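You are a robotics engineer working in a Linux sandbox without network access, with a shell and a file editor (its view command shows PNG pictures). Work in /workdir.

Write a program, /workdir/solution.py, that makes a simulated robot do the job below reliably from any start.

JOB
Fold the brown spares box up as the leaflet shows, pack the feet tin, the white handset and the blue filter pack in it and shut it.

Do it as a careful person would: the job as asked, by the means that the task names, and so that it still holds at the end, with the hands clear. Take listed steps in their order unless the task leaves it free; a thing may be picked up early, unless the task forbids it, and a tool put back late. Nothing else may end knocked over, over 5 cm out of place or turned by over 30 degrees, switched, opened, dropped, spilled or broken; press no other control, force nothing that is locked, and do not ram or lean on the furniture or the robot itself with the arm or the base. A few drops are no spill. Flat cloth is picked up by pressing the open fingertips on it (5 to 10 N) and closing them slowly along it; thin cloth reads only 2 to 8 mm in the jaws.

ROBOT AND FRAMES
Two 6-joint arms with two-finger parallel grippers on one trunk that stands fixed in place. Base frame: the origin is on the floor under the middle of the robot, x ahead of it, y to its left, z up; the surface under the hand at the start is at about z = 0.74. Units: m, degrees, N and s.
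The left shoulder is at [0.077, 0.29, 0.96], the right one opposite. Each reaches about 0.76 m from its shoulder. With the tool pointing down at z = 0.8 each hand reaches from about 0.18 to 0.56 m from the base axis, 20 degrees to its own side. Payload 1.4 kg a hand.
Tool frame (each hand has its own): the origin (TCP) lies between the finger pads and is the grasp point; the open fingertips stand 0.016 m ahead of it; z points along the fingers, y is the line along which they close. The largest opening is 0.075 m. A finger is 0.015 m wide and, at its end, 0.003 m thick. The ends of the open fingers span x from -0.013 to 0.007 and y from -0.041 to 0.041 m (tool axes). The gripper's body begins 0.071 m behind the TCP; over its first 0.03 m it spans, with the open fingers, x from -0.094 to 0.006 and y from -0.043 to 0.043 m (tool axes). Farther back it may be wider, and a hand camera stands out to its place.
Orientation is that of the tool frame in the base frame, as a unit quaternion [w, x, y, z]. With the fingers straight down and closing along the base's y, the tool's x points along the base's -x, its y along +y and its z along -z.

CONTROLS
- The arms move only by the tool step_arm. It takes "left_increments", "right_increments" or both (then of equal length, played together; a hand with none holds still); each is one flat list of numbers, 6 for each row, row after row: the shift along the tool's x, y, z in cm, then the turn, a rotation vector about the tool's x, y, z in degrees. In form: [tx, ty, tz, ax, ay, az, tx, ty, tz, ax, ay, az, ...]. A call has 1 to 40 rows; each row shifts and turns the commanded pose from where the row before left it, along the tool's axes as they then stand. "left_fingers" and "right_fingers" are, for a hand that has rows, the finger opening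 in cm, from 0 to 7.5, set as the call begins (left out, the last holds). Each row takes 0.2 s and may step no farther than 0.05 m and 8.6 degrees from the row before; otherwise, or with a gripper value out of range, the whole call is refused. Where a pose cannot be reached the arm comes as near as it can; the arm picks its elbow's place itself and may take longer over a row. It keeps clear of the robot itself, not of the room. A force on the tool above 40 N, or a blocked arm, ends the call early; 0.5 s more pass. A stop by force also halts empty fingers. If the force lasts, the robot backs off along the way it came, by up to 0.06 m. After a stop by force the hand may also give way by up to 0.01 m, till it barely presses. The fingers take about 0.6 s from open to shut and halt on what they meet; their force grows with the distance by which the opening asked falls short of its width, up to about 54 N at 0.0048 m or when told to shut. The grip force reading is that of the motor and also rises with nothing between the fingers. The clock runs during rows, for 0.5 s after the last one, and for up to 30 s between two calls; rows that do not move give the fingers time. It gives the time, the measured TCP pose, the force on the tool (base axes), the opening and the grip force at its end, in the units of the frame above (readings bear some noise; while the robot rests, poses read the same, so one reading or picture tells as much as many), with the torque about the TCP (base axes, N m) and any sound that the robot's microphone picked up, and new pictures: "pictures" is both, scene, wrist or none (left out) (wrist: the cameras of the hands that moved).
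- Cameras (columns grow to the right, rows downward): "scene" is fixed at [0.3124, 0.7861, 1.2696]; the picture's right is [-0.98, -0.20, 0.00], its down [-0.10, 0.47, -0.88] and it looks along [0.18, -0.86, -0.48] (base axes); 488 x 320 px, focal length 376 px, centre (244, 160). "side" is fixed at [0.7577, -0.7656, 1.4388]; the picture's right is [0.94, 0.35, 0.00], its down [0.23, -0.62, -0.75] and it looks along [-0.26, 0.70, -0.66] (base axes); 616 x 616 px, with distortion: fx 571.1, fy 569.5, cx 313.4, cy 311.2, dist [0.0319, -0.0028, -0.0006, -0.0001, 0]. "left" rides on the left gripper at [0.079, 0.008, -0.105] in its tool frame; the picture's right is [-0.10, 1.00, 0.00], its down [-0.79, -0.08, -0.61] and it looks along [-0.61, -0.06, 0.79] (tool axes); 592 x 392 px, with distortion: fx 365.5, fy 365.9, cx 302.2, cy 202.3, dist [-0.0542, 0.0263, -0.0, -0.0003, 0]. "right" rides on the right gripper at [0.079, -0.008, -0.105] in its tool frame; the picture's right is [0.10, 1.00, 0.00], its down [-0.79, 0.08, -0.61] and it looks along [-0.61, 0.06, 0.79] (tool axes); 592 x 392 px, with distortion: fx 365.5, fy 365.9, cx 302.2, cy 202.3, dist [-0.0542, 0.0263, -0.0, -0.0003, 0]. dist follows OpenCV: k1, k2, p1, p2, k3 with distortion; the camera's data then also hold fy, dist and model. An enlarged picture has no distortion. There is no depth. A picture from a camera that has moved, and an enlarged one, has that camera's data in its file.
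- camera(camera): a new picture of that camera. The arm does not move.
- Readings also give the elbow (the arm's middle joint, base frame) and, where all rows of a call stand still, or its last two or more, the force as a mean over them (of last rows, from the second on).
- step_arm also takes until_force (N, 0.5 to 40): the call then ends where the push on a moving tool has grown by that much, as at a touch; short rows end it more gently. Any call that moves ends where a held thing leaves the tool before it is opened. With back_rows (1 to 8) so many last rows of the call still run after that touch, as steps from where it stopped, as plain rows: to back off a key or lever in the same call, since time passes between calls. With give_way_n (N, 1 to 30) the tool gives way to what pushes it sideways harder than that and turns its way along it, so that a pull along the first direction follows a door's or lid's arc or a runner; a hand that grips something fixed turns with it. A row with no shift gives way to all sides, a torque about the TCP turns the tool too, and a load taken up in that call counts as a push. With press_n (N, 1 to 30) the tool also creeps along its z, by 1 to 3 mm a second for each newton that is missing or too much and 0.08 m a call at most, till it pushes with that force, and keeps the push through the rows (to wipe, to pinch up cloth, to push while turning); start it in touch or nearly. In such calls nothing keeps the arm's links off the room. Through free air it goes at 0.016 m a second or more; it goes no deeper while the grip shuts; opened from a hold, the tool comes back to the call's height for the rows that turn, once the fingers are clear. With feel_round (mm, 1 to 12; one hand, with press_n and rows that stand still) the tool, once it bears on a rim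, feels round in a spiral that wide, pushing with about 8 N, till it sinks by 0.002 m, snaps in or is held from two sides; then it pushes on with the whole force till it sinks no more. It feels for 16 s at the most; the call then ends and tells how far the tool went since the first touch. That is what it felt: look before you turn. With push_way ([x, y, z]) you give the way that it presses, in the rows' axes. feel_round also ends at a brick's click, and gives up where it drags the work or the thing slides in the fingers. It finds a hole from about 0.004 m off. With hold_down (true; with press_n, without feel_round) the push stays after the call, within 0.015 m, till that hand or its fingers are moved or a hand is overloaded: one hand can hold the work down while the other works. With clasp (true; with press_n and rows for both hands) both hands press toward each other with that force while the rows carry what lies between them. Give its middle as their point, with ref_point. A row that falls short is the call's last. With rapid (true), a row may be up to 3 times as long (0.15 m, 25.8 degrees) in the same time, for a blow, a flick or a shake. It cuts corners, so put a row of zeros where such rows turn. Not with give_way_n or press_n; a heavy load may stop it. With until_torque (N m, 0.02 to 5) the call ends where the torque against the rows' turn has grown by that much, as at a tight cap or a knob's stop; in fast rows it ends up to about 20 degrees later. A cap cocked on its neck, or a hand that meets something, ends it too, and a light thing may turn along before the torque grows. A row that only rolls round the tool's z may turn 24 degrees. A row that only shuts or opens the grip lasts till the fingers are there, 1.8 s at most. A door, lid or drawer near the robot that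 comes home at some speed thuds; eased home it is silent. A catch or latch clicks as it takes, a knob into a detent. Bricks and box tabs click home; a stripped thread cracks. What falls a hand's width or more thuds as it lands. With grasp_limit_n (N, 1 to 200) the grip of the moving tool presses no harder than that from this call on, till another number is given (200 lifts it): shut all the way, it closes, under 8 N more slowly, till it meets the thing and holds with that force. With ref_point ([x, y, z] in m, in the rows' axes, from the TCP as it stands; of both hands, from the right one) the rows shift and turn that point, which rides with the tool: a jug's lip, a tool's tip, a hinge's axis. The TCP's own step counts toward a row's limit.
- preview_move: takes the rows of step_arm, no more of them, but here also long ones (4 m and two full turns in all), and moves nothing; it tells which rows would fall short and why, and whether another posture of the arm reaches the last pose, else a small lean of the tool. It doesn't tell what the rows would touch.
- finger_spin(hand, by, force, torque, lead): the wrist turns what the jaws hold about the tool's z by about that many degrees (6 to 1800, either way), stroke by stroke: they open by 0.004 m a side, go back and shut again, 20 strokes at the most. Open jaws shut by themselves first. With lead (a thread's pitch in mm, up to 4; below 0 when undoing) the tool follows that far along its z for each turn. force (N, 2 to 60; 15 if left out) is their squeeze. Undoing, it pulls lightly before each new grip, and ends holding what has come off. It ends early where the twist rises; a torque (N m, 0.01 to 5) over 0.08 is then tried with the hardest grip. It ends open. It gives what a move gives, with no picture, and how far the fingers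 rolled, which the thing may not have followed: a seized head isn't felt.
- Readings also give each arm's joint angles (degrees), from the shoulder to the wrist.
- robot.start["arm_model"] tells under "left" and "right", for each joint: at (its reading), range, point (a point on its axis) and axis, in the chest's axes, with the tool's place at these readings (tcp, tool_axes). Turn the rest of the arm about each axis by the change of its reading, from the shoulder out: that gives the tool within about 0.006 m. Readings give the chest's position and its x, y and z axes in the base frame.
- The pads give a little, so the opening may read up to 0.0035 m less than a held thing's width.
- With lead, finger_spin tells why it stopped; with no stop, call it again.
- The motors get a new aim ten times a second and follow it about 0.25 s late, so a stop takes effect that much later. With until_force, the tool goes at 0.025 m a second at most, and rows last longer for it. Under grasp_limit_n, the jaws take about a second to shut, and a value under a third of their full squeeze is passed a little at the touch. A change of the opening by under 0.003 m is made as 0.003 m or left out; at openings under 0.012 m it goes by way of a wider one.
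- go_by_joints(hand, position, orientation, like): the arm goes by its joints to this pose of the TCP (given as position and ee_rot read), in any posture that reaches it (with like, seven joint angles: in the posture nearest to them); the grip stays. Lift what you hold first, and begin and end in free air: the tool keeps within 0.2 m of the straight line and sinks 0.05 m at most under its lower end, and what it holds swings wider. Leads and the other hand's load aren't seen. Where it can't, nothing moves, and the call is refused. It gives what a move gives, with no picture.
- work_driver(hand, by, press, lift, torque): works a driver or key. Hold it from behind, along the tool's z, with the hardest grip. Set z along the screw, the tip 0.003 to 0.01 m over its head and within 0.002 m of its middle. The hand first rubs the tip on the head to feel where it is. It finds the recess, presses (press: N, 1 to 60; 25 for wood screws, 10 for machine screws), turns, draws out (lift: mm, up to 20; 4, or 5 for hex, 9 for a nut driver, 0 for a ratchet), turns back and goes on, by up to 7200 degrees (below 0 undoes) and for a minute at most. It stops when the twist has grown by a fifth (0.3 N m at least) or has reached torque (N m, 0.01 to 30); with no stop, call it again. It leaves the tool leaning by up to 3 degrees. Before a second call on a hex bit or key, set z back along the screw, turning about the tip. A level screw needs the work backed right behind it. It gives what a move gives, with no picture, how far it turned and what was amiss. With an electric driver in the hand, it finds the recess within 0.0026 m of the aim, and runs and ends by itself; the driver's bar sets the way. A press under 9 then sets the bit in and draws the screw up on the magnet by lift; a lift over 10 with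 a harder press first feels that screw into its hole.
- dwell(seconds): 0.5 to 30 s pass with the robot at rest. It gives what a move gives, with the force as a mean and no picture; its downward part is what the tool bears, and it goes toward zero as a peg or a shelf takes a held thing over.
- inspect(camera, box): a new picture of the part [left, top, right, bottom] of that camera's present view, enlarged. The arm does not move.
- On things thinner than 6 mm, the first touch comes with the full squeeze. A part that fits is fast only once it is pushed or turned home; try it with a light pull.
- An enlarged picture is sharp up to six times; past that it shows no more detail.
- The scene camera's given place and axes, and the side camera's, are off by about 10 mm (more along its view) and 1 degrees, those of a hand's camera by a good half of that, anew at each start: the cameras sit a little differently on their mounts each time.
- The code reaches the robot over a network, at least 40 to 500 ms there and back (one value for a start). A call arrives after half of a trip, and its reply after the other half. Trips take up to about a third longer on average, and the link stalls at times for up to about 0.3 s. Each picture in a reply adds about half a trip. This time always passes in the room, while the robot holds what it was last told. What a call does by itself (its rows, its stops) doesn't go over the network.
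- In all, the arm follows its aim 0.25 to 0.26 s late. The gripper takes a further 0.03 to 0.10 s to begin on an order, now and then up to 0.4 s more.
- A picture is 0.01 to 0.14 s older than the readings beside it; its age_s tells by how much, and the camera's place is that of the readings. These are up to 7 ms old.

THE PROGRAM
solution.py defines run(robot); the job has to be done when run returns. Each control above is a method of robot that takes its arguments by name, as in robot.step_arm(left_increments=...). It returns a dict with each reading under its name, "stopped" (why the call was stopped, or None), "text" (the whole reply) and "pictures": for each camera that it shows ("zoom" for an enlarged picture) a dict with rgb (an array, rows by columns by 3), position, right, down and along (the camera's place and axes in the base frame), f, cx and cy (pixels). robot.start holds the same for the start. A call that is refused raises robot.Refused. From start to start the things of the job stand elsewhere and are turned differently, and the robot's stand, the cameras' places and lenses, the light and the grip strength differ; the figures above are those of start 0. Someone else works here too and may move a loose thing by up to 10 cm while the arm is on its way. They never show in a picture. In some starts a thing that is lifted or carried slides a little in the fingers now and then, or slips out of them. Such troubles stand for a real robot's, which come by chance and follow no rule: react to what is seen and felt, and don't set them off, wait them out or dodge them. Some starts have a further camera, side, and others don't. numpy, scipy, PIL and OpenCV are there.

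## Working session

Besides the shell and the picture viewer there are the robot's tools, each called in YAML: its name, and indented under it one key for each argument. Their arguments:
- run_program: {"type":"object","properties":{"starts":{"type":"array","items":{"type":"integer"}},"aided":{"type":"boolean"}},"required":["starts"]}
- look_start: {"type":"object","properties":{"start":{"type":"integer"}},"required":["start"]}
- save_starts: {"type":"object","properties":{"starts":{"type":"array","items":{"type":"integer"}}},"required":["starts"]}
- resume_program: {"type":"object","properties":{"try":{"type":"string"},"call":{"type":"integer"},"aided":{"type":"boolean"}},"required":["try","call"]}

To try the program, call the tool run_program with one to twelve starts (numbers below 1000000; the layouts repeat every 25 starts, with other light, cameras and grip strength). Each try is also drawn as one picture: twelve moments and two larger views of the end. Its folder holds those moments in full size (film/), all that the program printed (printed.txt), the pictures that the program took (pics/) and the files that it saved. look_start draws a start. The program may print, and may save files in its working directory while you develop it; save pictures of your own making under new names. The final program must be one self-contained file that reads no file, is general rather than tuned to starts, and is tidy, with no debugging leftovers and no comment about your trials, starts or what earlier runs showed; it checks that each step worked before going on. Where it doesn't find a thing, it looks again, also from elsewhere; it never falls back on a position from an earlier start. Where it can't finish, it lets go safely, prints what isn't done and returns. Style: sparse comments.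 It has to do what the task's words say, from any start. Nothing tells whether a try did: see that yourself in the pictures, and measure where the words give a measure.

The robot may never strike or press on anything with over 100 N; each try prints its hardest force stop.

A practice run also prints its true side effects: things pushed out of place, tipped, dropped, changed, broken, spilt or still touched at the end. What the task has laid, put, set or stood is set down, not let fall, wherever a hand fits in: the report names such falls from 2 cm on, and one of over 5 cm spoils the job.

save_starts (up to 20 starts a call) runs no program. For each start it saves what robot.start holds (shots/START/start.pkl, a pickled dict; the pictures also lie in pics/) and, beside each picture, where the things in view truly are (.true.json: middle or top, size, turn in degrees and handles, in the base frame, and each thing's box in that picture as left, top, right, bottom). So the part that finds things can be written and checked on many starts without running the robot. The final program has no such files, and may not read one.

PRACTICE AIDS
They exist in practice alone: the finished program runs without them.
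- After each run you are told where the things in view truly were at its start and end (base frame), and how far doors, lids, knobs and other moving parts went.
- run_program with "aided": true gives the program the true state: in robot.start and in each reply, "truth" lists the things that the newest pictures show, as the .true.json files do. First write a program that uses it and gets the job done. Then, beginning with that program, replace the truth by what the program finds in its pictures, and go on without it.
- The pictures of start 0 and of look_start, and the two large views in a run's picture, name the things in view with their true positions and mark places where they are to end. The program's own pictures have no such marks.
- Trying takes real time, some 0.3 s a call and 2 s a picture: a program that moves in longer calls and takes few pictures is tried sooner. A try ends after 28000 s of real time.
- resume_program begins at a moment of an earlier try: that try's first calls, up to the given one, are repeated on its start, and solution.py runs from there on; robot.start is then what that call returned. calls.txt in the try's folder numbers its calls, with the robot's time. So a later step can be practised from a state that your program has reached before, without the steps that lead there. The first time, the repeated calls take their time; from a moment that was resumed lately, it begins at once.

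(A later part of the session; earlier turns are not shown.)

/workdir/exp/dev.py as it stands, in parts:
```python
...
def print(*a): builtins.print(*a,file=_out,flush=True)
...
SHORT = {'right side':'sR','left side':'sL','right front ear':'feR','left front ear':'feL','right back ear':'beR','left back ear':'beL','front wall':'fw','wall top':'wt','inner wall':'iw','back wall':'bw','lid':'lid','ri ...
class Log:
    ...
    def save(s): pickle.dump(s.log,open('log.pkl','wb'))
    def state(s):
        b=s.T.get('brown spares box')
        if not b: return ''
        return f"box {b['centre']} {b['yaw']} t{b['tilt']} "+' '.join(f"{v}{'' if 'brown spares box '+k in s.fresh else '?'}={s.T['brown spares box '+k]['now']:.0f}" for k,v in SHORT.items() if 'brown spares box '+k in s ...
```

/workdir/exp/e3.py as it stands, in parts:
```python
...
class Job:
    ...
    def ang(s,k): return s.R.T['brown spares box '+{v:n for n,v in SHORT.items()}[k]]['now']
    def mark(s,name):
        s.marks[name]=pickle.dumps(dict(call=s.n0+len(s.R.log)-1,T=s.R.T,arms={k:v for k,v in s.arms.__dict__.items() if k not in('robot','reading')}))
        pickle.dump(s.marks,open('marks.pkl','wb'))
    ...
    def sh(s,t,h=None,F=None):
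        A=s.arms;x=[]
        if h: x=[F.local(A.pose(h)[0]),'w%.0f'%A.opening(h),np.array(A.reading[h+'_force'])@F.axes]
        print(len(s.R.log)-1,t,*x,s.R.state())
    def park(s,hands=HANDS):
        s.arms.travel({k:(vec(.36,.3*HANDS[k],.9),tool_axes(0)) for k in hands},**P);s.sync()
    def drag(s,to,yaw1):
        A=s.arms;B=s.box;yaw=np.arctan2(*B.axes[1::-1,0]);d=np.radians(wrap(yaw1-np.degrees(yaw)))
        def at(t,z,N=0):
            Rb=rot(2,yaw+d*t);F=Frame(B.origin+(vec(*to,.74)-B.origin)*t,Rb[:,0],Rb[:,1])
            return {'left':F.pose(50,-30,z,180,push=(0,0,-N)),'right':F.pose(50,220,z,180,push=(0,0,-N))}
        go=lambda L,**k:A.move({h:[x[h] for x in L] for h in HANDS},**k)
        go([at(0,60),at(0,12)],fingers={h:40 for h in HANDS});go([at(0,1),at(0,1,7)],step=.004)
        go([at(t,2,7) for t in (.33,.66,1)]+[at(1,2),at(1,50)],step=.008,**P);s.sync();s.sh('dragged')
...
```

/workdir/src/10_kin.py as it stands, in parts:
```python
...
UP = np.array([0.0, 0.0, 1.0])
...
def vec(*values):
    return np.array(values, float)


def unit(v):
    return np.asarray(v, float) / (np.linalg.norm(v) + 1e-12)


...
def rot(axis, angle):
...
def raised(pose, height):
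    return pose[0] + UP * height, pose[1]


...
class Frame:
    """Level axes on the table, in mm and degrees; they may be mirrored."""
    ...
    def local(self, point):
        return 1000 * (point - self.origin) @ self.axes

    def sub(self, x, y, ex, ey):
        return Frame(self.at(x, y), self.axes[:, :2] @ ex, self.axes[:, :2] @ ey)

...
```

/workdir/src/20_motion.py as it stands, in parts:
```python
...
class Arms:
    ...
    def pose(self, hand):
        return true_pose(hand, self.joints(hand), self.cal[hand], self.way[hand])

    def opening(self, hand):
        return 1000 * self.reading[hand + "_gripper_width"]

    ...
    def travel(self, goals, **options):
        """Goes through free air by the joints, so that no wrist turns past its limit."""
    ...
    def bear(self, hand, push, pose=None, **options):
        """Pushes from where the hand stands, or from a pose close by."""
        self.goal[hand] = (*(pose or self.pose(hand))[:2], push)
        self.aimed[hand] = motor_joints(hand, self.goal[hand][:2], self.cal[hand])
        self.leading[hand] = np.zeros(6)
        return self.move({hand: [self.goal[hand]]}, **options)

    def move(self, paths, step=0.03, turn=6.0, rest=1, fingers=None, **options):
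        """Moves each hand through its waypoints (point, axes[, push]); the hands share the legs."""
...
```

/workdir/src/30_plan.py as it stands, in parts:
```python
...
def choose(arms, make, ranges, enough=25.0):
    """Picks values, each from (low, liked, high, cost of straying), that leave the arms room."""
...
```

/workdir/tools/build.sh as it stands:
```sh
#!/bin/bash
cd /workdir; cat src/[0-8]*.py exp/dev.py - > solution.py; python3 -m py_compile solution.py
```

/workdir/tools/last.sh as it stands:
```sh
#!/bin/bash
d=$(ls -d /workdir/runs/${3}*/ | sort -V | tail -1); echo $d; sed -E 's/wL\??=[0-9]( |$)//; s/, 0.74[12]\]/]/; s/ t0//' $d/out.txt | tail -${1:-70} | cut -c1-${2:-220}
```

View /workdir/start0/pics/000_side.png

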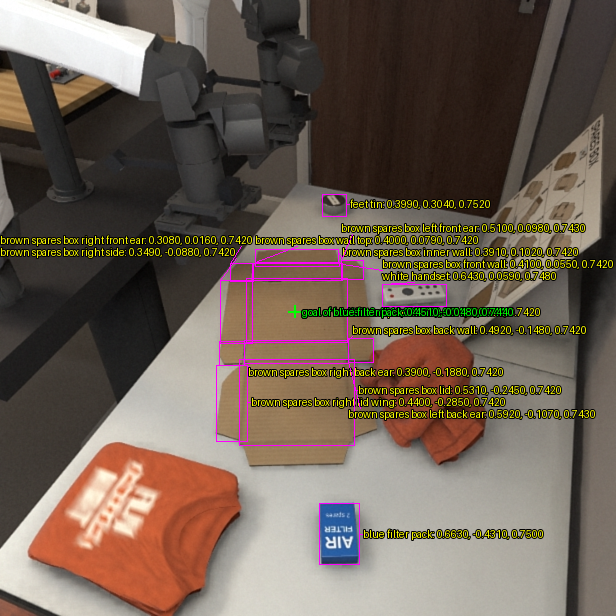

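View /workdir/start0/pics/000_scene.png

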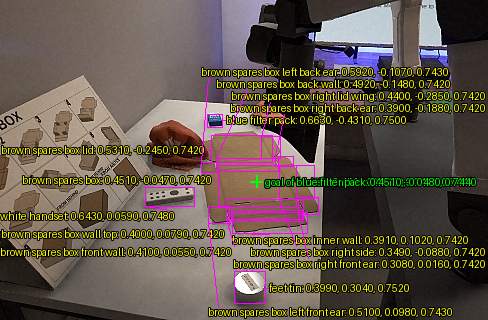

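```bash
cd /workdir && ls view runs shots/0 shots/0/pics; cat tools/cam.py tools/mont.py tools/pnp2.py; cat shots/0/pics/000_scene.true.json | head -c 3500
```

```text
runs:
003_start11
004_start1
005_start0
005_start7
006_start5
007_start7
008_start0
009_start0
010_start0
011_start0
012_start0
013_start0
014_start0
015_start0
016_start0
017_start0
018_start0
019_start0
020_start0
021_start0
022_start0
023_start0
024_start0

shots/0:
pics
start.pkl

shots/0/pics:
000_left.json
000_left.png
000_left.true.json
000_right.json
000_right.png
000_right.true.json
000_scene.json
000_scene.png
000_scene.true.json
000_side.json
000_side.png
000_side.true.json

view:
a.png
b.png
blank.png
c.png
d.png
m.png
import numpy as np, cv2, json, glob
def proj(c,P):
    P=np.asarray(P,float)-c['position']
    z=P@np.asarray(c['along']);x=P@np.asarray(c['right'])/z;y=P@np.asarray(c['down'])/z
    if 'dist' in c:
        k1,k2,p1,p2,k3=c['dist'];r2=np.minimum(x*x+y*y,3);g=1+k1*r2+k2*r2**2+k3*r2**3
        x,y=x*g+2*p1*x*y+p2*(r2+2*x*x),y*g+p1*(r2+2*y*y)+2*p2*x*y
    uv=np.stack([c['f']*x+c['cx'],c.get('fy',c['f'])*y+c['cy']],-1)
    uv[z<0.01]=-1e4
    return uv
def ortho(c,O,ex,ey,w,h,res):
    u,v=np.meshgrid(np.arange(w),np.arange(h))
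    P=np.asarray(O)+u[...,None]*res*np.asarray(ex)+v[...,None]*res*np.asarray(ey)
    uv=(proj(c,P)-0.5).astype(np.float32)
    return cv2.remap(c['rgb'],uv[...,0],uv[...,1],cv2.INTER_LINEAR)
def load(f):
    c=json.load(open(f[:-4]+'.json'));c={k:(np.array(v) if isinstance(v,list) else v) for k,v in c.items()}
    c['rgb']=cv2.imread(f)[...,::-1].copy();return c
def truth(s):
    T={}
    for f in glob.glob(f'/workdir/shots/{s}/pics/*.true.json'):
        for t in json.load(open(f))['things']: T[t['name']]=t
    return T
import sys
from PIL import Image, ImageDraw
def mont(files,out,cols,scale=1.0,labels=None):
    ims=[Image.open(f).convert('RGB') if isinstance(f,str) else Image.fromarray(f) for f in files]
    w=int(max(i.width for i in ims)*scale);h=int(max(i.height for i in ims)*scale)
    rows=(len(ims)+cols-1)//cols
    M=Image.new('RGB',(w*cols,h*rows))
    for k,i in enumerate(ims):
        i=i.resize((int(i.width*scale),int(i.height*scale)),Image.LANCZOS)
        d=ImageDraw.Draw(i); t=labels[k] if labels else (files[k][-30:] if isinstance(files[k],str) else str(k))
        d.rectangle([0,0,6*len(t)+4,12],fill=(0,0,0)); d.text((2,1),t,fill=(255,255,0))
        M.paste(i,((k%cols)*w,(k//cols)*h))
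    M.save(out)
if __name__=='__main__':
    mont(sys.argv[4:],sys.argv[1],int(sys.argv[2]),float(sys.argv[3]))
src=open('tools/pnp1.py').read();exec(src[:src.index('for run in')])
for run in('005_start0','005_start7'):
  L=pickle.load(open(f'runs/{run}/log.pkl','rb'));c0,Rb=boxpose(L[0][2]['truth'])
  for h in SIDE:
    rs=[r for n,k,r in L if h+'_increments' in k and k.get('pictures')];V=[]
    for r,f in zip(rs,sorted(glob.glob(f'runs/{run}/pics/*_{h}.png'))[1:]):
        c=load(f);Rc=np.array([c['right'],c['down'],c['along']]).T;tcp=np.array(r[h+'_position']);Rt=q2R(r[h+'_ee_rot']);D=edgepts(c);q=ik(h,tcp,Rt)
        if D is not None:V.append((q,Rt.T@(c['position']-tcp),Rt.T@Rc,D,grav(h,q),np.sign(ik(h,*r['cmd'][h])-q)))
    b=[.08]*6+[.006]*3+[.012]*3;e_=1e-6
    for name,sig in(('base',b+[e_]*12+[.02]*3+[e_]*3),('+sag',b+[.01]*6+[e_]*6+[.02]*3+[e_]*3),('+back',b+[.01]*12+[.02]*3+[e_]*3),('+tilt',b+[.01]*12+[.02]*6)):
        sig=np.array(sig)
        def res(z):
            x=z*sig;o_=[]
            for q,pc,Rc,D,g,sg in V:
                p,R=fk(h,q+x[:6]+x[12:18]*g+x[18:24]*sg);Tb=Rot.from_rotvec([x[28],x[29],0]).as_matrix();bb=np.array([.06,.3*SIDE[h],.9]);p=bb+Tb@(p-bb);R=Tb@R
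                o=p+x[24:27]+R@(pc+x[6:9]);d=(D*[1,1,1+x[27]])@(R@Rot.from_rotvec(x[9:12]).as_matrix()@Rc).T
                s=(c0[2]-o[2])/np.minimum(d[:,2],-.05);P=((o+d*s[:,None]-c0)@Rb)[:,:2];i=tree.query(P)[1];e=P-S[i]
                o_.append(np.where(np.linalg.norm(e,axis=1)<.003,(e*N[i]).sum(1),np.sign((e*N[i]).sum(1))*np.linalg.norm(e,axis=1))/s*365)
            return np.concatenate(o_)
        z=np.zeros(30) if name=='base' else x/sig
        for fs in([30]*4+[10]*4+[3]*4 if name=='base' else [])+[2,2,1,1,1,1]:
            r=res(z);J=np.array([(res(z+np.eye(30)[i]*1e-3)-r)/1e-3 for i in range(30)]).T;w=.2/(fs*fs+r*r)*(abs(J).max(1)<500)
            z=z-np.linalg.solve(J.T@(J*w[:,None])+np.eye(30),J.T@(w*r)+z)
        x=z*sig
        print(run[-1],h,name,round(np.log1p(r*r).sum()/2),np.median(abs(r)).round(2),'dq',np.degrees(x[:6]),'cam',x[6:9]*1000,np.degrees(x[9:12]),'sag',np.degrees(x[13:17]).round(2).tolist(),'bl',np.degrees(x[18:24]).round(2).tolist(),x[24:]*1000)
{"time_s": 0.0, "things": [{"name": "brown spares box", "centre": [0.451, -0.047, 0.742], "size": [0.173, 0.173, 0.003], "yaw": -158.0, "tilt": 0, "foot_top_z": [0.74, 0.744], "box": [218, 165, 296, 207]}, {"name": "feet tin", "centre": [0.399, 0.304, 0.752], "size": [0.055, 0.055, 0.024], "yaw": -49.0, "tilt": 0, "foot_top_z": [0.74, 0.764], "box": [234, 271, 265, 303]}, {"name": "brown spares box inside", "top": [0.451, -0.048, 0.744], "size": [0.146, 0.136], "yaw": -158.0}, {"name": "white handset", "centre": [0.643, 0.059, 0.748], "size": [0.038, 0.115, 0.017], "yaw": 117.0, "tilt": 0, "foot_top_z": [0.74, 0.757], "box": [145, 187, 194, 206]}, {"name": "blue filter pack", "centre": [0.663, -0.431, 0.75], "size": [0.045, 0.07, 0.02], "yaw": -158.0, "tilt": 0, "foot_top_z": [0.74, 0.76], "box":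 [207, 114, 222, 127]}, {"name": "brown spares box right back ear", "centre": [0.39, -0.188, 0.742], "handles": [[0.401, -0.204, 0.742]], "moves": "turns", "axis": [-0.93, -0.37, 0.0], "pivot": [0.38, -0.165, 0.742], "now": -0.0, "shut_open": [90.0, 0.0], "box": [275, 156, 293, 166]}, {"name": "brown spares box inner wall", "centre": [0.391, 0.102, 0.742], "handles": [[0.385, 0.115, 0.742]], "moves": "turns", "axis": [0.93, 0.37, 0.01], "pivot": [0.399, 0.082, 0.742], "now": -0.0, "shut_open": [90.0, 0.0], "box": [232, 212, 307, 233]}, {"name": "brown spares box right side", "centre": [0.349, -0.088, 0.742], "moves": "turns", "axis": [-0.37, 0.93, 0.0], "pivot": [0.371, -0.079, 0.742], "now": 0.1, "shut_open": [90.0, 0.0], "box": [279, 165, 314, 199]}, {"name": "brown spares box wall top", "centre": [0.4, 0.079, 0.742], "moves": "turns", "axis": [0.93, 0.37, 0.01], "pivot": [0.401, 0.075, 0.742], "now": -0.0, "shut_open": [90.0, 0.0], "box": [231, 210, 302, 221]}, {"name": "brown spares box right front ear", "centre": [0.308, 0.016, 0.742], "handles": [[0.303, 0.038, 0.742]], "moves": "turns", "axis": [0.93, 0.37, 0.0], "pivot": [0.318, -0.011, 0.742], "now": 0.0, "shut_open": [90.0, 0.0], "box": [298, 197, 318, 214]}, {"name": "brown spares box front wall", "centre": [0.41, 0.055, 0.742], "moves": "turns", "axis": [0.93, 0.37, 0.01], "pivot": [0.418, 0.033, 0.742], "now": -0.0, "shut_open": [90.0, 0.0], "box": [226, 199, 303, 219]}, {"name": "brown spares box right lid wing", "centre": [0.44, -0.285, 0.742], "handles": [[0.433, -0.298, 0.742]], "moves": "turns", "axis": [-0.37, 0.93, 0.0], "pivot": [0.455, -0.275, 0.742], "now": 0.0, "shut_open": [90.0, 0.0], "box": [261, 136, 280, 158]}, {"name": "brown spares box back wall", "centre": [0.492, -0.148, 0.742], "moves":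 "turns", "axis": [-0.93, -0.37, -0.01], "pivot": [0.483, -0.127, 0.742], "now": 0.0, "shut_open": [90.0, 0.0], "box": [216, 158, 278, 171]}, {"name": "brown spares box left front ear", "centre": [0.51, 0.098, 0.743], "handles": [[0.493, 0.115, 0.743]], "moves": "turns", "axis": [0.93, 0.37, 0.01], "pivot": [0.521, 0.071, 0.743], "now": -0.0, "shut_open": [90.0, 0.0], "box": [208, 206, 229, 223]}, {"name": "brown spares box lid", "centre": [0.531, -0.245, 0.742], "moves": "turns", "axis": [-0.93, -0.37, -0.01], "pivot": [0.5, -0.169, 0.742], "now": -0.0, "shut_open": [90.0, 0.0], "box": [211, 135, 272, 162]}, {"name": "brown spares box left back ear", "centre": [0.592, -0.107, 0.743], "handles": [[0.591, -0.128, 0.743]], "moves": "turns", "axis": [-0.93, -0.37, -0.01], "pivot": [0.584, -0.083, 0.743], "now": -0.0, "shut_open": [90.0, 0.0], "box": [201, 162, 216, 172]}]}
```

```bash
cd /workdir && tools/last.sh 90 200 024; ls runs/003_start11/pics runs/004_start1/pics | head -60
```

```text
/workdir/runs/024_start0/
6 dragged box [0.403, 0.023] -172.0 
lift -13.75265294239516 1.8248922558977299 90.0 25.070243713916977
20 roll [ 14.1 -14.3  13.2] w52 [ 0.9  2.9 23.6] box [0.403, 0.023] -172.0 sR=32 
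34 roll [ 10.3 -16.1  16. ] w46 [ 0.3  4.1 21.8] box [0.404, 0.023] -172.0 sR=56 
40 up box [0.406, 0.023] -173.0 sR=26 
lift -44.94966919149466 4.279061080536819 90.0 25.006471283890157
52 roll [  6.8 -48.6   9.1] w51 [ 0.1  0.6 23.3] box [0.406, 0.023] -173.0 sR=26 sL=17 
66 roll [  3.4 -46.1  12.5] w46 [ 0.  -0.3 21.3] box [0.404, 0.022] -173.0 sR=26 sL=60 
72 up box [0.402, 0.021] -172.0 sR=26 sL=28 
over [-63.6  -0.6  85.8  -4.5  -7.7   6.7  54.3 180.7   2.8 -35. ] 24.981532923232173
84 60 [ 23.8 -69.   26.4] w0 [ 4.4  0.3 -3.5] box [0.405, 0.021] -173.0 sR=55 sL=28 
86 145.0 [ -8.2 -73.2  23.2] w0 [ 6.5 -2.1  4. ] box [0.407, 0.022] -174.0 sR=96 sL=28 
88 more [ -8.3 -76.3  18.3] w0 [3.3 2.8 2.5] box [0.407, 0.022] -174.0 sR=95 sL=28 
90 more [ -8.5 -79.   14.4] w0 [4.5 1.8 4.8] box [0.408, 0.022] -174.0 sR=95 sL=28 
92 free box [0.408, 0.022] -174.0 sR=54 sL=28 
over [-48.5  16.  108.6  -1.9  16.   -8.   51.  173.2 -14.1 -35. ] 31.047217788532674
106 60 [ 29.4 -53.2  25.2] w0 [ 7.6  0.5 -0.8] box [0.409, 0.023] -174.0 sR=54 sL=66 
108 145.0 [-13.3 -53.1  24.1] w0 [6.  0.4 1. ] box [0.408, 0.023] -174.0 sR=54 sL=127 
110 more [-15.1 -53.9  18.9] w0 [3.3 0.4 8.1] box [0.408, 0.023] -174.0 sR=54 sL=135 
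112 more [-12.8 -52.1  14.6] w0 [2.9 0.7 8.6] box [0.408, 0.023] -174.0 sR=54 sL=135 feL=-2 beL=-2 
114 free box [0.408, 0.023] -174.0 sR=54 sL=76 feL=-1 beL=-1 
ear [ 64.5  -1.5 -16.9 -18.   42.9 191.4   1.4 -19. ] 26.598315142156174
128 60 [28.9 28.7 25.9] w0 [-3.   1.5  1.2] box [0.409, 0.022] -174.0 sR=67 sL=76 feR=62 feL=-1 beL=-1 
130 155 [ 25.4 -36.4  20.8] w0 [ 2.8 -2.3 -0.8] box [0.409, 0.022] -174.0 sR=45 sL=76 feR=138 feL=-1 beL=-1 
132 free box [0.409, 0.022] -174.0 sR=44 sL=76 feR=73 feL=-1 beL=-1 
ear [-180.    0.  -15.    0.   45.  180.    0.  -10.] 34.2265276619917
146 60 [31.6 28.2 20.8] w0 [-4.6  0.2 -0.9] box [0.409, 0.022] -174.0 sR=44 sL=86 feR=73 feL=59 beL=-1 
148 155 [ 18.8 -30.9  24.6] w0 [4.  2.1 1.4] box [0.409, 0.022] -174.0 sR=44 sL=68 feR=73 feL=161 beL=-1 
150 free box [0.409, 0.022] -174.0 sR=44 sL=67 feR=73 feL=85 beL=-1 
ear [ 59.8  -3.4 -18.2  -9.4  46.  180.    3.9  29.9] 28.246537785982156
164 60 [22.3 20.2 26.3] w0 [-3.4  1.2  0.8] box [0.409, 0.023] -174.0 sR=65 sL=69 feR=73 feL=46 beR=63 beL?=-1 
166 155 [ 19.7 -30.8  18.9] w0 [ 2.3  0.  -1.3] box [0.409, 0.023] -174.0 sR=44 sL=69 feR=73 feL=46 beR=136 beL=-1 
168 free box [0.409, 0.023] -174.0 sR=43 sL=69 feR=73 feL=46 beR=72 beL?=-1 
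ear [-185.2  -10.4  -23.9    2.9   42.4  168.5  -13.9    6.7] 25.412614596836644
04, turn=8, **options)
           ~~~~~~~~~^^^^^^^^^^^^^^^^^^^^^^^^^^^^^^^^^^^^^
  File "solution.py", line 305, in move
    commands[h].append(self.lead(h, between(last[h], to[h], t), push))
                       ~~~~~~~~~^^^^^^^^^^^^^^^^^^^^^^^^^^^^^^^^^^^^^
  File "solution.py", line 264, in lead
    raise Failed(f"a pose of the {hand} hand is out of reach {pose[0]} {np.degrees(q)}")
<run_path>.Failed: a pose of the right hand is out of reach [ 0.5 -0.1  0.8] [14.9 79.6 11.4 80.2 24.  11.2]

runs/003_start11/pics:
000_left.json
000_left.png
000_right.json
000_right.png
000_scene.json
000_scene.png
000_side.json
000_side.png
001_zoom.json
001_zoom.png
002_zoom.json
002_zoom.png
003_zoom.json
003_zoom.png
004_zoom.json
004_zoom.png
005_zoom.json
005_zoom.png
006_zoom.json
006_zoom.png
007_zoom.json
007_zoom.png
008_zoom.json
008_zoom.png

runs/004_start1/pics:
000_left.json
000_left.png
000_right.json
000_right.png
000_scene.json
000_scene.png
000_side.json
000_side.png
075_left.json
075_left.png
075_right.json
075_right.png
075_scene.json
075_scene.png
076_left.json
076_left.png
077_zoom.json
077_zoom.png
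078_zoom.json
078_zoom.png
```

```bash
cd /workdir && python3 tools/mont.py view/m.png 2 0.8 runs/004_start1/pics/077_zoom.png runs/004_start1/pics/078_zoom.png && python3 -c "
from PIL import Image;print(Image.open('view/m.png').size)"
```

```text
(946, 314)
```

View /workdir/view/m.png

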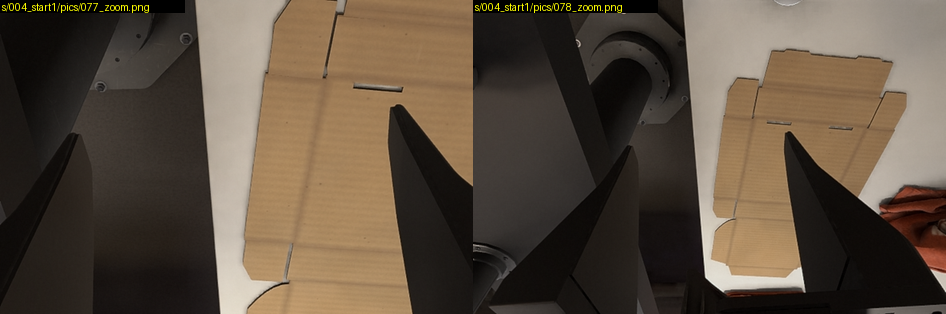

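```bash
cd /workdir && python3 tools/mont.py view/m.png 4 0.6 runs/003_start11/pics/00[1-8]_zoom.png
```

```text
(no output)
```

View /workdir/view/m.png

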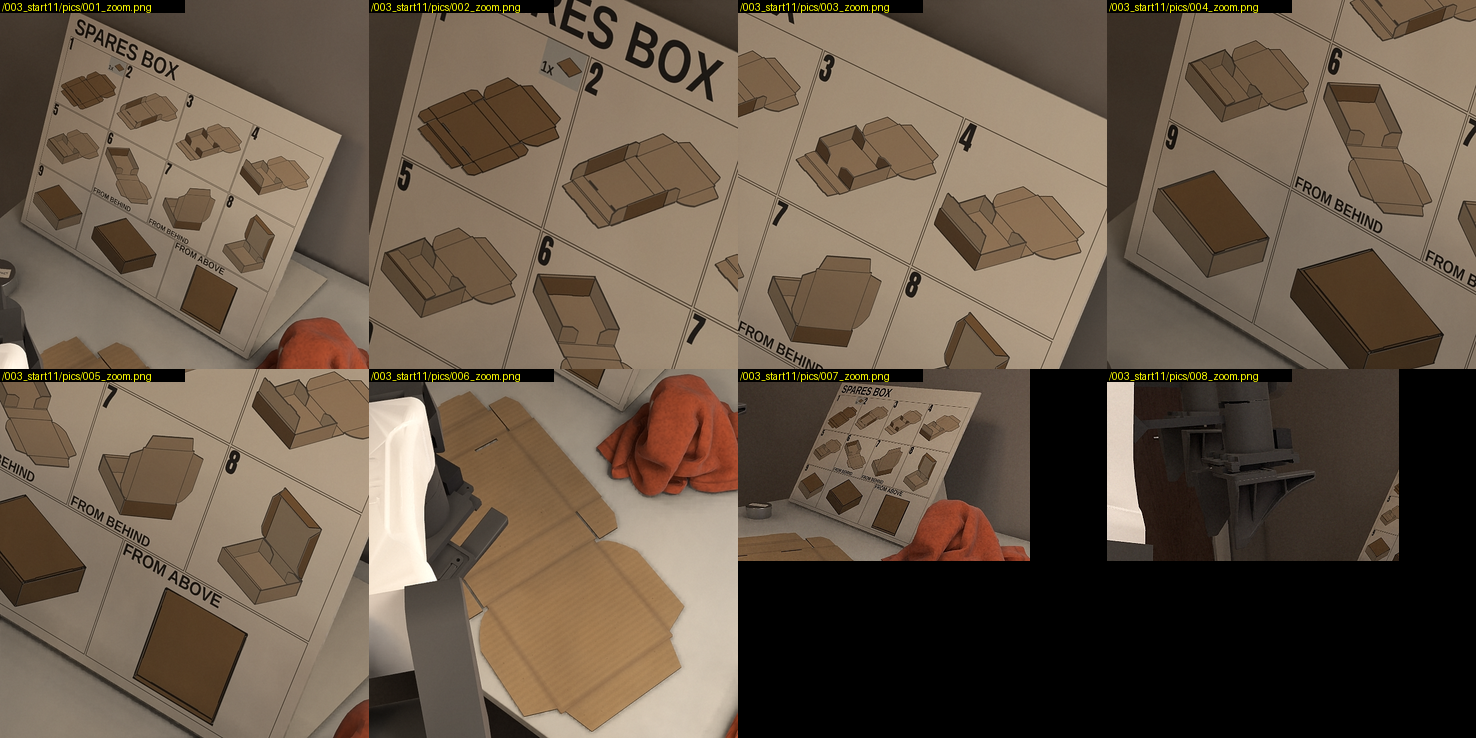

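```bash
cd /workdir && cat > exp/e4.py <<'EOF'
def sind(a): return np.sin(np.radians(a))
def cosd(a): return np.cos(np.radians(a))
def sync(s):
    T=s.R.T;b=T['brown spares box'];pv=lambda n:vec(*T['brown spares box '+n]['pivot'][:2])
    ex=pv('right side')-pv('left side');ey=pv('back wall')-pv('front wall');ex=unit(ex+vec(ey[1],-ey[0]))+vec(cosd(b['yaw']),sind(b['yaw']))
    c=(pv('right side')+pv('left side')+pv('back wall')+pv('front wall')+b['centre'][:2])/5
    Rb=rot(2,np.arctan2(ex[1],ex[0]));s.box=Frame(vec(*c,.74),Rb[:,0],Rb[:,1])
Job.sync=sync
def crease(s,h,mk,key,L,span,rho=33,top=170,goal=70,bmax=36,grip=17,n=4):
    A=s.arms;F=mk();w0=75
    def make(y,pitch,flip): return {h:([F.pose(-25,y,z,np.sign(flip+1e-9)*90,r,pitch,w/2) for z,r,w in ((70,0,75),(3,-2,75),(3,rho,50),(3,rho,15))],w0)}
    (y,pitch,flip),room=choose(A,make,[span,(-20,0,20,10),(-1,0,1,0)]);H=np.sign(flip+1e-9)*90
    print('crease',key,y,pitch,H,room)
    at=lambda b,r,w,N=0:F.pose(*b,H,r,pitch,w/2,(0,0,-N))
    def inner():
        p,T=A.pose(h);return F.local(p-np.sign(T[:,1]@F.axes[:,0])*T[:,1]*A.opening(h)/2000)
    z=6*abs(sind(pitch))
    for k in range(n):
        a0=s.ang(key)
        if a0>goal: break
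        xe=L*cosd(a0)+1.5*sind(a0);back=min(67-xe,bmax)
        if k==0: A.travel({h:at((-back,y,70),-2,w0)},fingers={h:w0})
        A.move({h:[at((-back,y,14),-2,w0)]})
        A.move({h:[at((-back,y,z+1),-2,w0)]},step=.004)
        A.bear(h,-20*UP);b=inner()
        A.bear(h,-20*UP,at(b,-2,xe-b[0]),rest=2,fingers={h:xe-b[0]-8},grasp_limit_n=grip,**P);b=inner();s.sh('shut %s'%b,h,F)
        B=A.opening(h)-xe;W=lambda r:B*cosd(r)+np.sqrt(max(L*L-(L*sind(a0)+B*sind(r))**2,0))+1.5*sind(a0)
        r1=rho if a0>10 else 25
        for rr in ([(-2,r1)] if a0<20 else [(-2,r1*.5),(r1*.5,r1*.75),(r1*.75,r1)]):
            A.move({h:[at(b,r,W(r),25) for r in np.linspace(*rr,6 if a0<20 else 3)[1:]]},turn=8,fingers={h:W(rr[1])-6},**P);s.sh('roll %.0f %s'%(W(rr[1]),inner()),h,F)
        wf=B*sind(top)/sind(top-r1)+2
        while a0>10 and A.opening(h)>wf+3:
            w=max(A.opening(h)-8,wf);b=inner();before=A.opening(h)
            A.bear(h,-25*UP,at(b,r1,w),fingers={h:w},**P);s.sh('close %.0f %s'%(w,inner()),h,F)
            if A.opening(h)>before-3: break
        b=inner();w=A.opening(h);A.move({h:[at(b,r1,w,8)]},rest=0)
        A.move({h:[at(b+(0,0,5),r1,w)]},rest=0)
        A.move({h:[at(b+(0,0,7),r1,w0),at(b+(0,0,10),r1/2,w0),at(b+(0,0,14),0,w0)]},fingers={h:w0},**P);s.sh('free');s.sync();F=mk()
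    A.move({h:[raised(A.goal[h],.07)]},**P)
EOF
cat > exp/b2.py <<'EOF'
def body(J):
    J.drag((.375,.05),-188);J.park();J.mark('dragged')
    for k,n in ((1,'sR'),(-1,'sL')):
        crease(J,'left',lambda:J.box.sub(k*86.5,0,(k,0),(0,1)),n,45,(-50,0,50,3),top=150)
    J.park();J.mark('sides')
    for k,n in ((1,'wR'),(-1,'wL')):
        crease(J,'right',lambda:J.box.sub(k*82.1,225,(k,0),(0,1)),n,36.6,(-30,0,30,3),top=175,goal=85,bmax=42)
    crease(J,'right',lambda:J.box.sub(0,294.6,(0,1),(-1,0)),'fl',36.8,(-15,0,15,3),top=175,goal=85,bmax=42)
    J.park();J.mark('wings')
EOF
cat exp/e3.py exp/e4.py exp/b2.py | tools/build.sh
```

```text
(no output)
```

run_program:
  starts: [0]
  aided: true

```text
start 0: the program crashed; ended at 0 s after 0 calls; force stops 0; side effects: none; picture: runs/025_start0/film.png
truly, at the start (base frame, m): brown spares box middle [0.451, -0.047, 0.742], turned -158.0 degrees; feet tin middle [0.399, 0.304, 0.752], turned -49.0 degrees; brown spares box inside top [0.451, -0.048, 0.744], turned -158.0 degrees; white handset middle [0.643, 0.059, 0.748], turned 117.0 degrees; blue filter pack middle [0.663, -0.431, 0.75], turned -158.0 degrees; brown spares box right back ear middle [0.39, -0.188, 0.742], turned to -0.0 degrees (shut 90.0, open 0.0); brown spares box inner wall middle [0.391, 0.102, 0.742], turned to -0.0 degrees (shut 90.0, open 0.0); brown spares box right side middle [0.349, -0.088, 0.742], turned to 0.1 degrees (shut 90.0, open 0.0); brown spares box wall top middle [0.4, 0.079, 0.742], turned to -0.0 degrees (shut 90.0, open 0.0); brown spares box right front ear middle [0.308, 0.016, 0.742], turned to 0.0 degrees (shut 90.0, open 0.0); brown spares box front wall middle [0.41, 0.055, 0.742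], turned to -0.0 degrees (shut 90.0, open 0.0); brown spares box right lid wing middle [0.44, -0.285, 0.742], turned to 0.0 degrees (shut 90.0, open 0.0); brown spares box back wall middle [0.492, -0.148, 0.742], turned to 0.0 degrees (shut 90.0, open 0.0); brown spares box left front ear middle [0.51, 0.098, 0.743], turned to -0.0 degrees (shut 90.0, open 0.0); brown spares box lid middle [0.531, -0.245, 0.742], turned to -0.0 degrees (shut 90.0, open 0.0); brown spares box left back ear middle [0.592, -0.107, 0.743], turned to -0.0 degrees (shut 90.0, open 0.0)
truly, at the end (base frame, m): brown spares box middle [0.451, -0.047, 0.742], turned -158.0 degrees; feet tin middle [0.399, 0.304, 0.752], turned -49.0 degrees; brown spares box inside top [0.451, -0.048, 0.744], turned -158.0 degrees; white handset middle [0.643, 0.059, 0.748], turned 117.0 degrees; blue filter pack middle [0.663, -0.431, 0.75], turned -158.0 degrees; brown spares box right back ear middle [0.39, -0.188, 0.742], turned to -0.0 degrees (shut 90.0, open 0.0); brown spares box inner wall middle [0.391, 0.102, 0.742], turned to -0.0 degrees (shut 90.0, open 0.0); brown spares box right side middle [0.349, -0.088, 0.742], turned to 0.1 degrees (shut 90.0, open 0.0); brown spares box wall top middle [0.4, 0.079, 0.742], turned to -0.0 degrees (shut 90.0, open 0.0); brown spares box right front ear middle [0.308, 0.016, 0.742], turned to 0.0 degrees (shut 90.0, open 0.0); brown spares box front wall middle [0.41, 0.055, 0.742], turned to -0.0 degrees (shut 90.0, open 0.0); brown spares box right lid wing middle [0.44, -0.285, 0.742], turned to 0.0 degrees (shut 90.0, open 0.0); brown spares box back wall middle [0.492, -0.148, 0.742], turned to 0.0 degrees (shut 90.0, open 0.0); brown spares box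 left front ear middle [0.51, 0.098, 0.743], turned to -0.0 degrees (shut 90.0, open 0.0); brown spares box lid middle [0.531, -0.245, 0.742], turned to -0.0 degrees (shut 90.0, open 0.0); brown spares box left back ear middle [0.592, -0.107, 0.743], turned to -0.0 degrees (shut 90.0, open 0.0)
truly, parts that move: brown spares box right back ear turns from 90 (shut) to 0 (open) degrees: -0 at the start, -0 to -0 on the way, -0 at the end; brown spares box inner wall turns from 90 (shut) to 0 (open) degrees: -0 at the start, -0 to -0 on the way, -0 at the end; brown spares box right side turns from 90 (shut) to 0 (open) degrees: 0.1 at the start, 0.1 to 0.1 on the way, 0.1 at the end; brown spares box wall top turns from 90 (shut) to 0 (open) degrees: -0 at the start, -0 to -0 on the way, -0 at the end; brown spares box right front ear turns from 90 (shut) to 0 (open) degrees: 0 at the start, 0 to 0 on the way, 0 at the end; brown spares box front wall turns from 90 (shut) to 0 (open) degrees: -0 at the start, -0 to -0 on the way, -0 at the end; brown spares box right lid wing turns from 90 (shut) to 0 (open) degrees: 0 at the start, 0 to 0 on the way, 0 at the end; brown spares box back wall turns from 90 (shut) to 0 (open) degrees: 0 at the start, 0 to 0 on the way, 0 at the end
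Traceback (most recent call last):
  File "solution.py", line 530, in run
    J=Job(robot)
  File "solution.py", line 421, in __init__
    s.sync()
    ~~~~~~^^
  File "solution.py", line 538, in sync
    ex=pv('right side')-pv('left side');ey=pv('back wall')-pv('front wall');ex=unit(ex+vec(ey[1],-ey[0]))+vec(cosd(b['yaw']),sind(b['yaw']))
                        ~~^^^^^^^^^^^^^
  File "solution.py", line 537, in <lambda>
    T=s.R.T;b=T['brown spares box'];pv=lambda n:vec(*T['brown spares box '+n]['pivot'][:2])
                                                     ~^^^^^^^^^^^^^^^^^^^^^^^
KeyError: 'brown spares box left side'
```

```bash
cd /workdir && tools/last.sh 130 170
```

```text
/workdir/runs/025_start0/
```

```bash
cd /workdir && python3 - <<'EOF'
s=open('exp/e4.py').read()
a=s.index("    T=s.R.T;b=");b=s.index("Job.sync")
s=s[:a]+'''    T=s.R.T;b=T['brown spares box'];y=np.radians(b['yaw']);R2=rot(2,y)[:2,:2];M=[[1,0,0],[0,1,0],[0,0,.057]];r=[0,0,0]
    for n,p in (('right side',(.0865,0)),('left side',(-.0865,0)),('back wall',(0,.0865)),('front wall',(0,-.0865))):
        if 'brown spares box '+n in s.R.fresh:
            d=R2@p;M+=[[1,0,-d[1]],[0,1,d[0]]];r+=list(vec(*T['brown spares box '+n]['pivot'][:2])-b['centre'][:2]-d)
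    x=np.linalg.lstsq(M,r,rcond=None)[0];Rb=rot(2,y+x[2]);s.box=Frame(vec(*(b['centre'][:2]+x[:2]),.74),Rb[:,0],Rb[:,1])
'''+s[b:]
open('exp/e4.py','w').write(s)
s=open('exp/dev.py').read()
a=s.index("    def state(s):")
s=s[:a]+'''    def state(s,full=False):
        b=s.T.get('brown spares box')
        if not b: return ''
        d={'box':f"{b['centre'][0]:.3f},{b['centre'][1]:.3f},{b['yaw']:.0f}"+(f" tilt{b['tilt']}" if b['tilt'] else '')}
        d.update({v:str(round(s.T['brown spares box '+k]['now'])) for k,v in SHORT.items() if 'brown spares box '+k in s.T})
        old={} if full else s.__dict__.get('old',{});s.old=d
        return ' '.join(f'{k}={v}' for k,v in d.items() if old.get(k,'0')!=v)
'''
open('exp/dev.py','w').write(s)
EOF
cat exp/e3.py exp/e4.py exp/b2.py | tools/build.sh
```

```text
(no output)
```

run_program:
  starts: [0]
  aided: true

```text
start 0: the program ran to its end; ended at 370 s after 386 calls; force stops 0; side effects: ft tee was pushed out of place; picture: runs/026_start0/film.png
truly, at the start (base frame, m): brown spares box middle [0.451, -0.047, 0.742], turned -158.0 degrees; feet tin middle [0.399, 0.304, 0.752], turned -49.0 degrees; brown spares box inside top [0.451, -0.048, 0.744], turned -158.0 degrees; white handset middle [0.643, 0.059, 0.748], turned 117.0 degrees; blue filter pack middle [0.663, -0.431, 0.75], turned -158.0 degrees; brown spares box right back ear middle [0.39, -0.188, 0.742], turned to -0.0 degrees (shut 90.0, open 0.0); brown spares box inner wall middle [0.391, 0.102, 0.742], turned to -0.0 degrees (shut 90.0, open 0.0); brown spares box right side middle [0.349, -0.088, 0.742], turned to 0.1 degrees (shut 90.0, open 0.0); brown spares box wall top middle [0.4, 0.079, 0.742], turned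 to -0.0 degrees (shut 90.0, open 0.0); brown spares box right front ear middle [0.308, 0.016, 0.742], turned to 0.0 degrees (shut 90.0, open 0.0); brown spares box front wall middle [0.41, 0.055, 0.742], turned to -0.0 degrees (shut 90.0, open 0.0); brown spares box right lid wing middle [0.44, -0.285, 0.742], turned to 0.0 degrees (shut 90.0, open 0.0); brown spares box back wall middle [0.492, -0.148, 0.742], turned to 0.0 degrees (shut 90.0, open 0.0); brown spares box left front ear middle [0.51, 0.098, 0.743], turned to -0.0 degrees (shut 90.0, open 0.0); brown spares box lid middle [0.531, -0.245, 0.742], turned to -0.0 degrees (shut 90.0, open 0.0); brown spares box left back ear middle [0.592, -0.107, 0.743], turned to -0.0 degrees (shut 90.0, open 0.0)
truly, at the end (base frame, m): brown spares box middle [0.415, 0.038, 0.742], turned -180.0 degrees; feet tin middle [0.399, 0.304, 0.752], turned -49.0 degrees; brown spares box inside top [0.415, 0.037, 0.743], turned -180.0 degrees; white handset middle [0.643, 0.059, 0.748], turned 117.0 degrees; blue filter pack middle [0.663, -0.431, 0.75], turned -158.0 degrees; brown spares box lid flap middle [0.416, -0.254, 0.76], turned to 97.0 degrees (shut 90.0, open 0.0); brown spares box right lid wing middle [0.333, -0.178, 0.759], turned to 88.2 degrees (shut 90.0, open 0.0); brown spares box inner wall middle [0.415, 0.199, 0.742], turned to 0.0 degrees (shut 90.0, open 0.0); brown spares box right front ear middle [0.321, 0.15, 0.763], turned to 0.0 degrees (shut 90.0, open 0.0); brown spares box lid middle [0.416, -0.175, 0.741], turned to 0.0 degrees (shut 90.0, open 0.0); brown spares box wall top middle [0.415, 0.173, 0.741], turned to 0.0 degrees (shut 90.0, open 0.0); brown spares box front wall middle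 [0.415, 0.148, 0.742], turned to 0.0 degrees (shut 90.0, open 0.0); brown spares box left lid wing middle [0.497, -0.178, 0.759], turned to 93.1 degrees (shut 90.0, open 0.0); brown spares box left front ear middle [0.509, 0.15, 0.763], turned to -1.2 degrees (shut 90.0, open 0.0); folded orange t-shirt middle [0.433, -0.508, 0.771], turned -89.0 degrees; folded orange t-shirt middle [0.431, -0.505, 0.75], turned -91.0 degrees
truly, parts that move: brown spares box right back ear turns from 90 (shut) to 0 (open) degrees: -0 at the start, -0 to -0 on the way, -0 at the end; brown spares box inner wall turns from 90 (shut) to 0 (open) degrees: -0 at the start, -0 to -0 on the way, 0 at the end; brown spares box right side turns from 90 (shut) to 0 (open) degrees: 0.1 at the start, 0.1 to 125.6 on the way, 70.8 at the end; brown spares box wall top turns from 90 (shut) to 0 (open) degrees: -0 at the start, -0 to -0 on the way, 0 at the end; brown spares box right front ear turns from 90 (shut) to 0 (open) degrees: 0 at the start, 0 to 0 on the way, 0 at the end; brown spares box front wall turns from 90 (shut) to 0 (open) degrees: -0 at the start, -0 to 0.3 on the way, 0 at the end; brown spares box right lid wing turns from 90 (shut) to 0 (open) degrees: 0 at the start, 0 to 161.3 on the way, 88.2 at the end; brown spares box back wall turns from 90 (shut) to 0 (open) degrees: 0 at the start, -0.1 to 0.2 on the way, -0 at the end
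```

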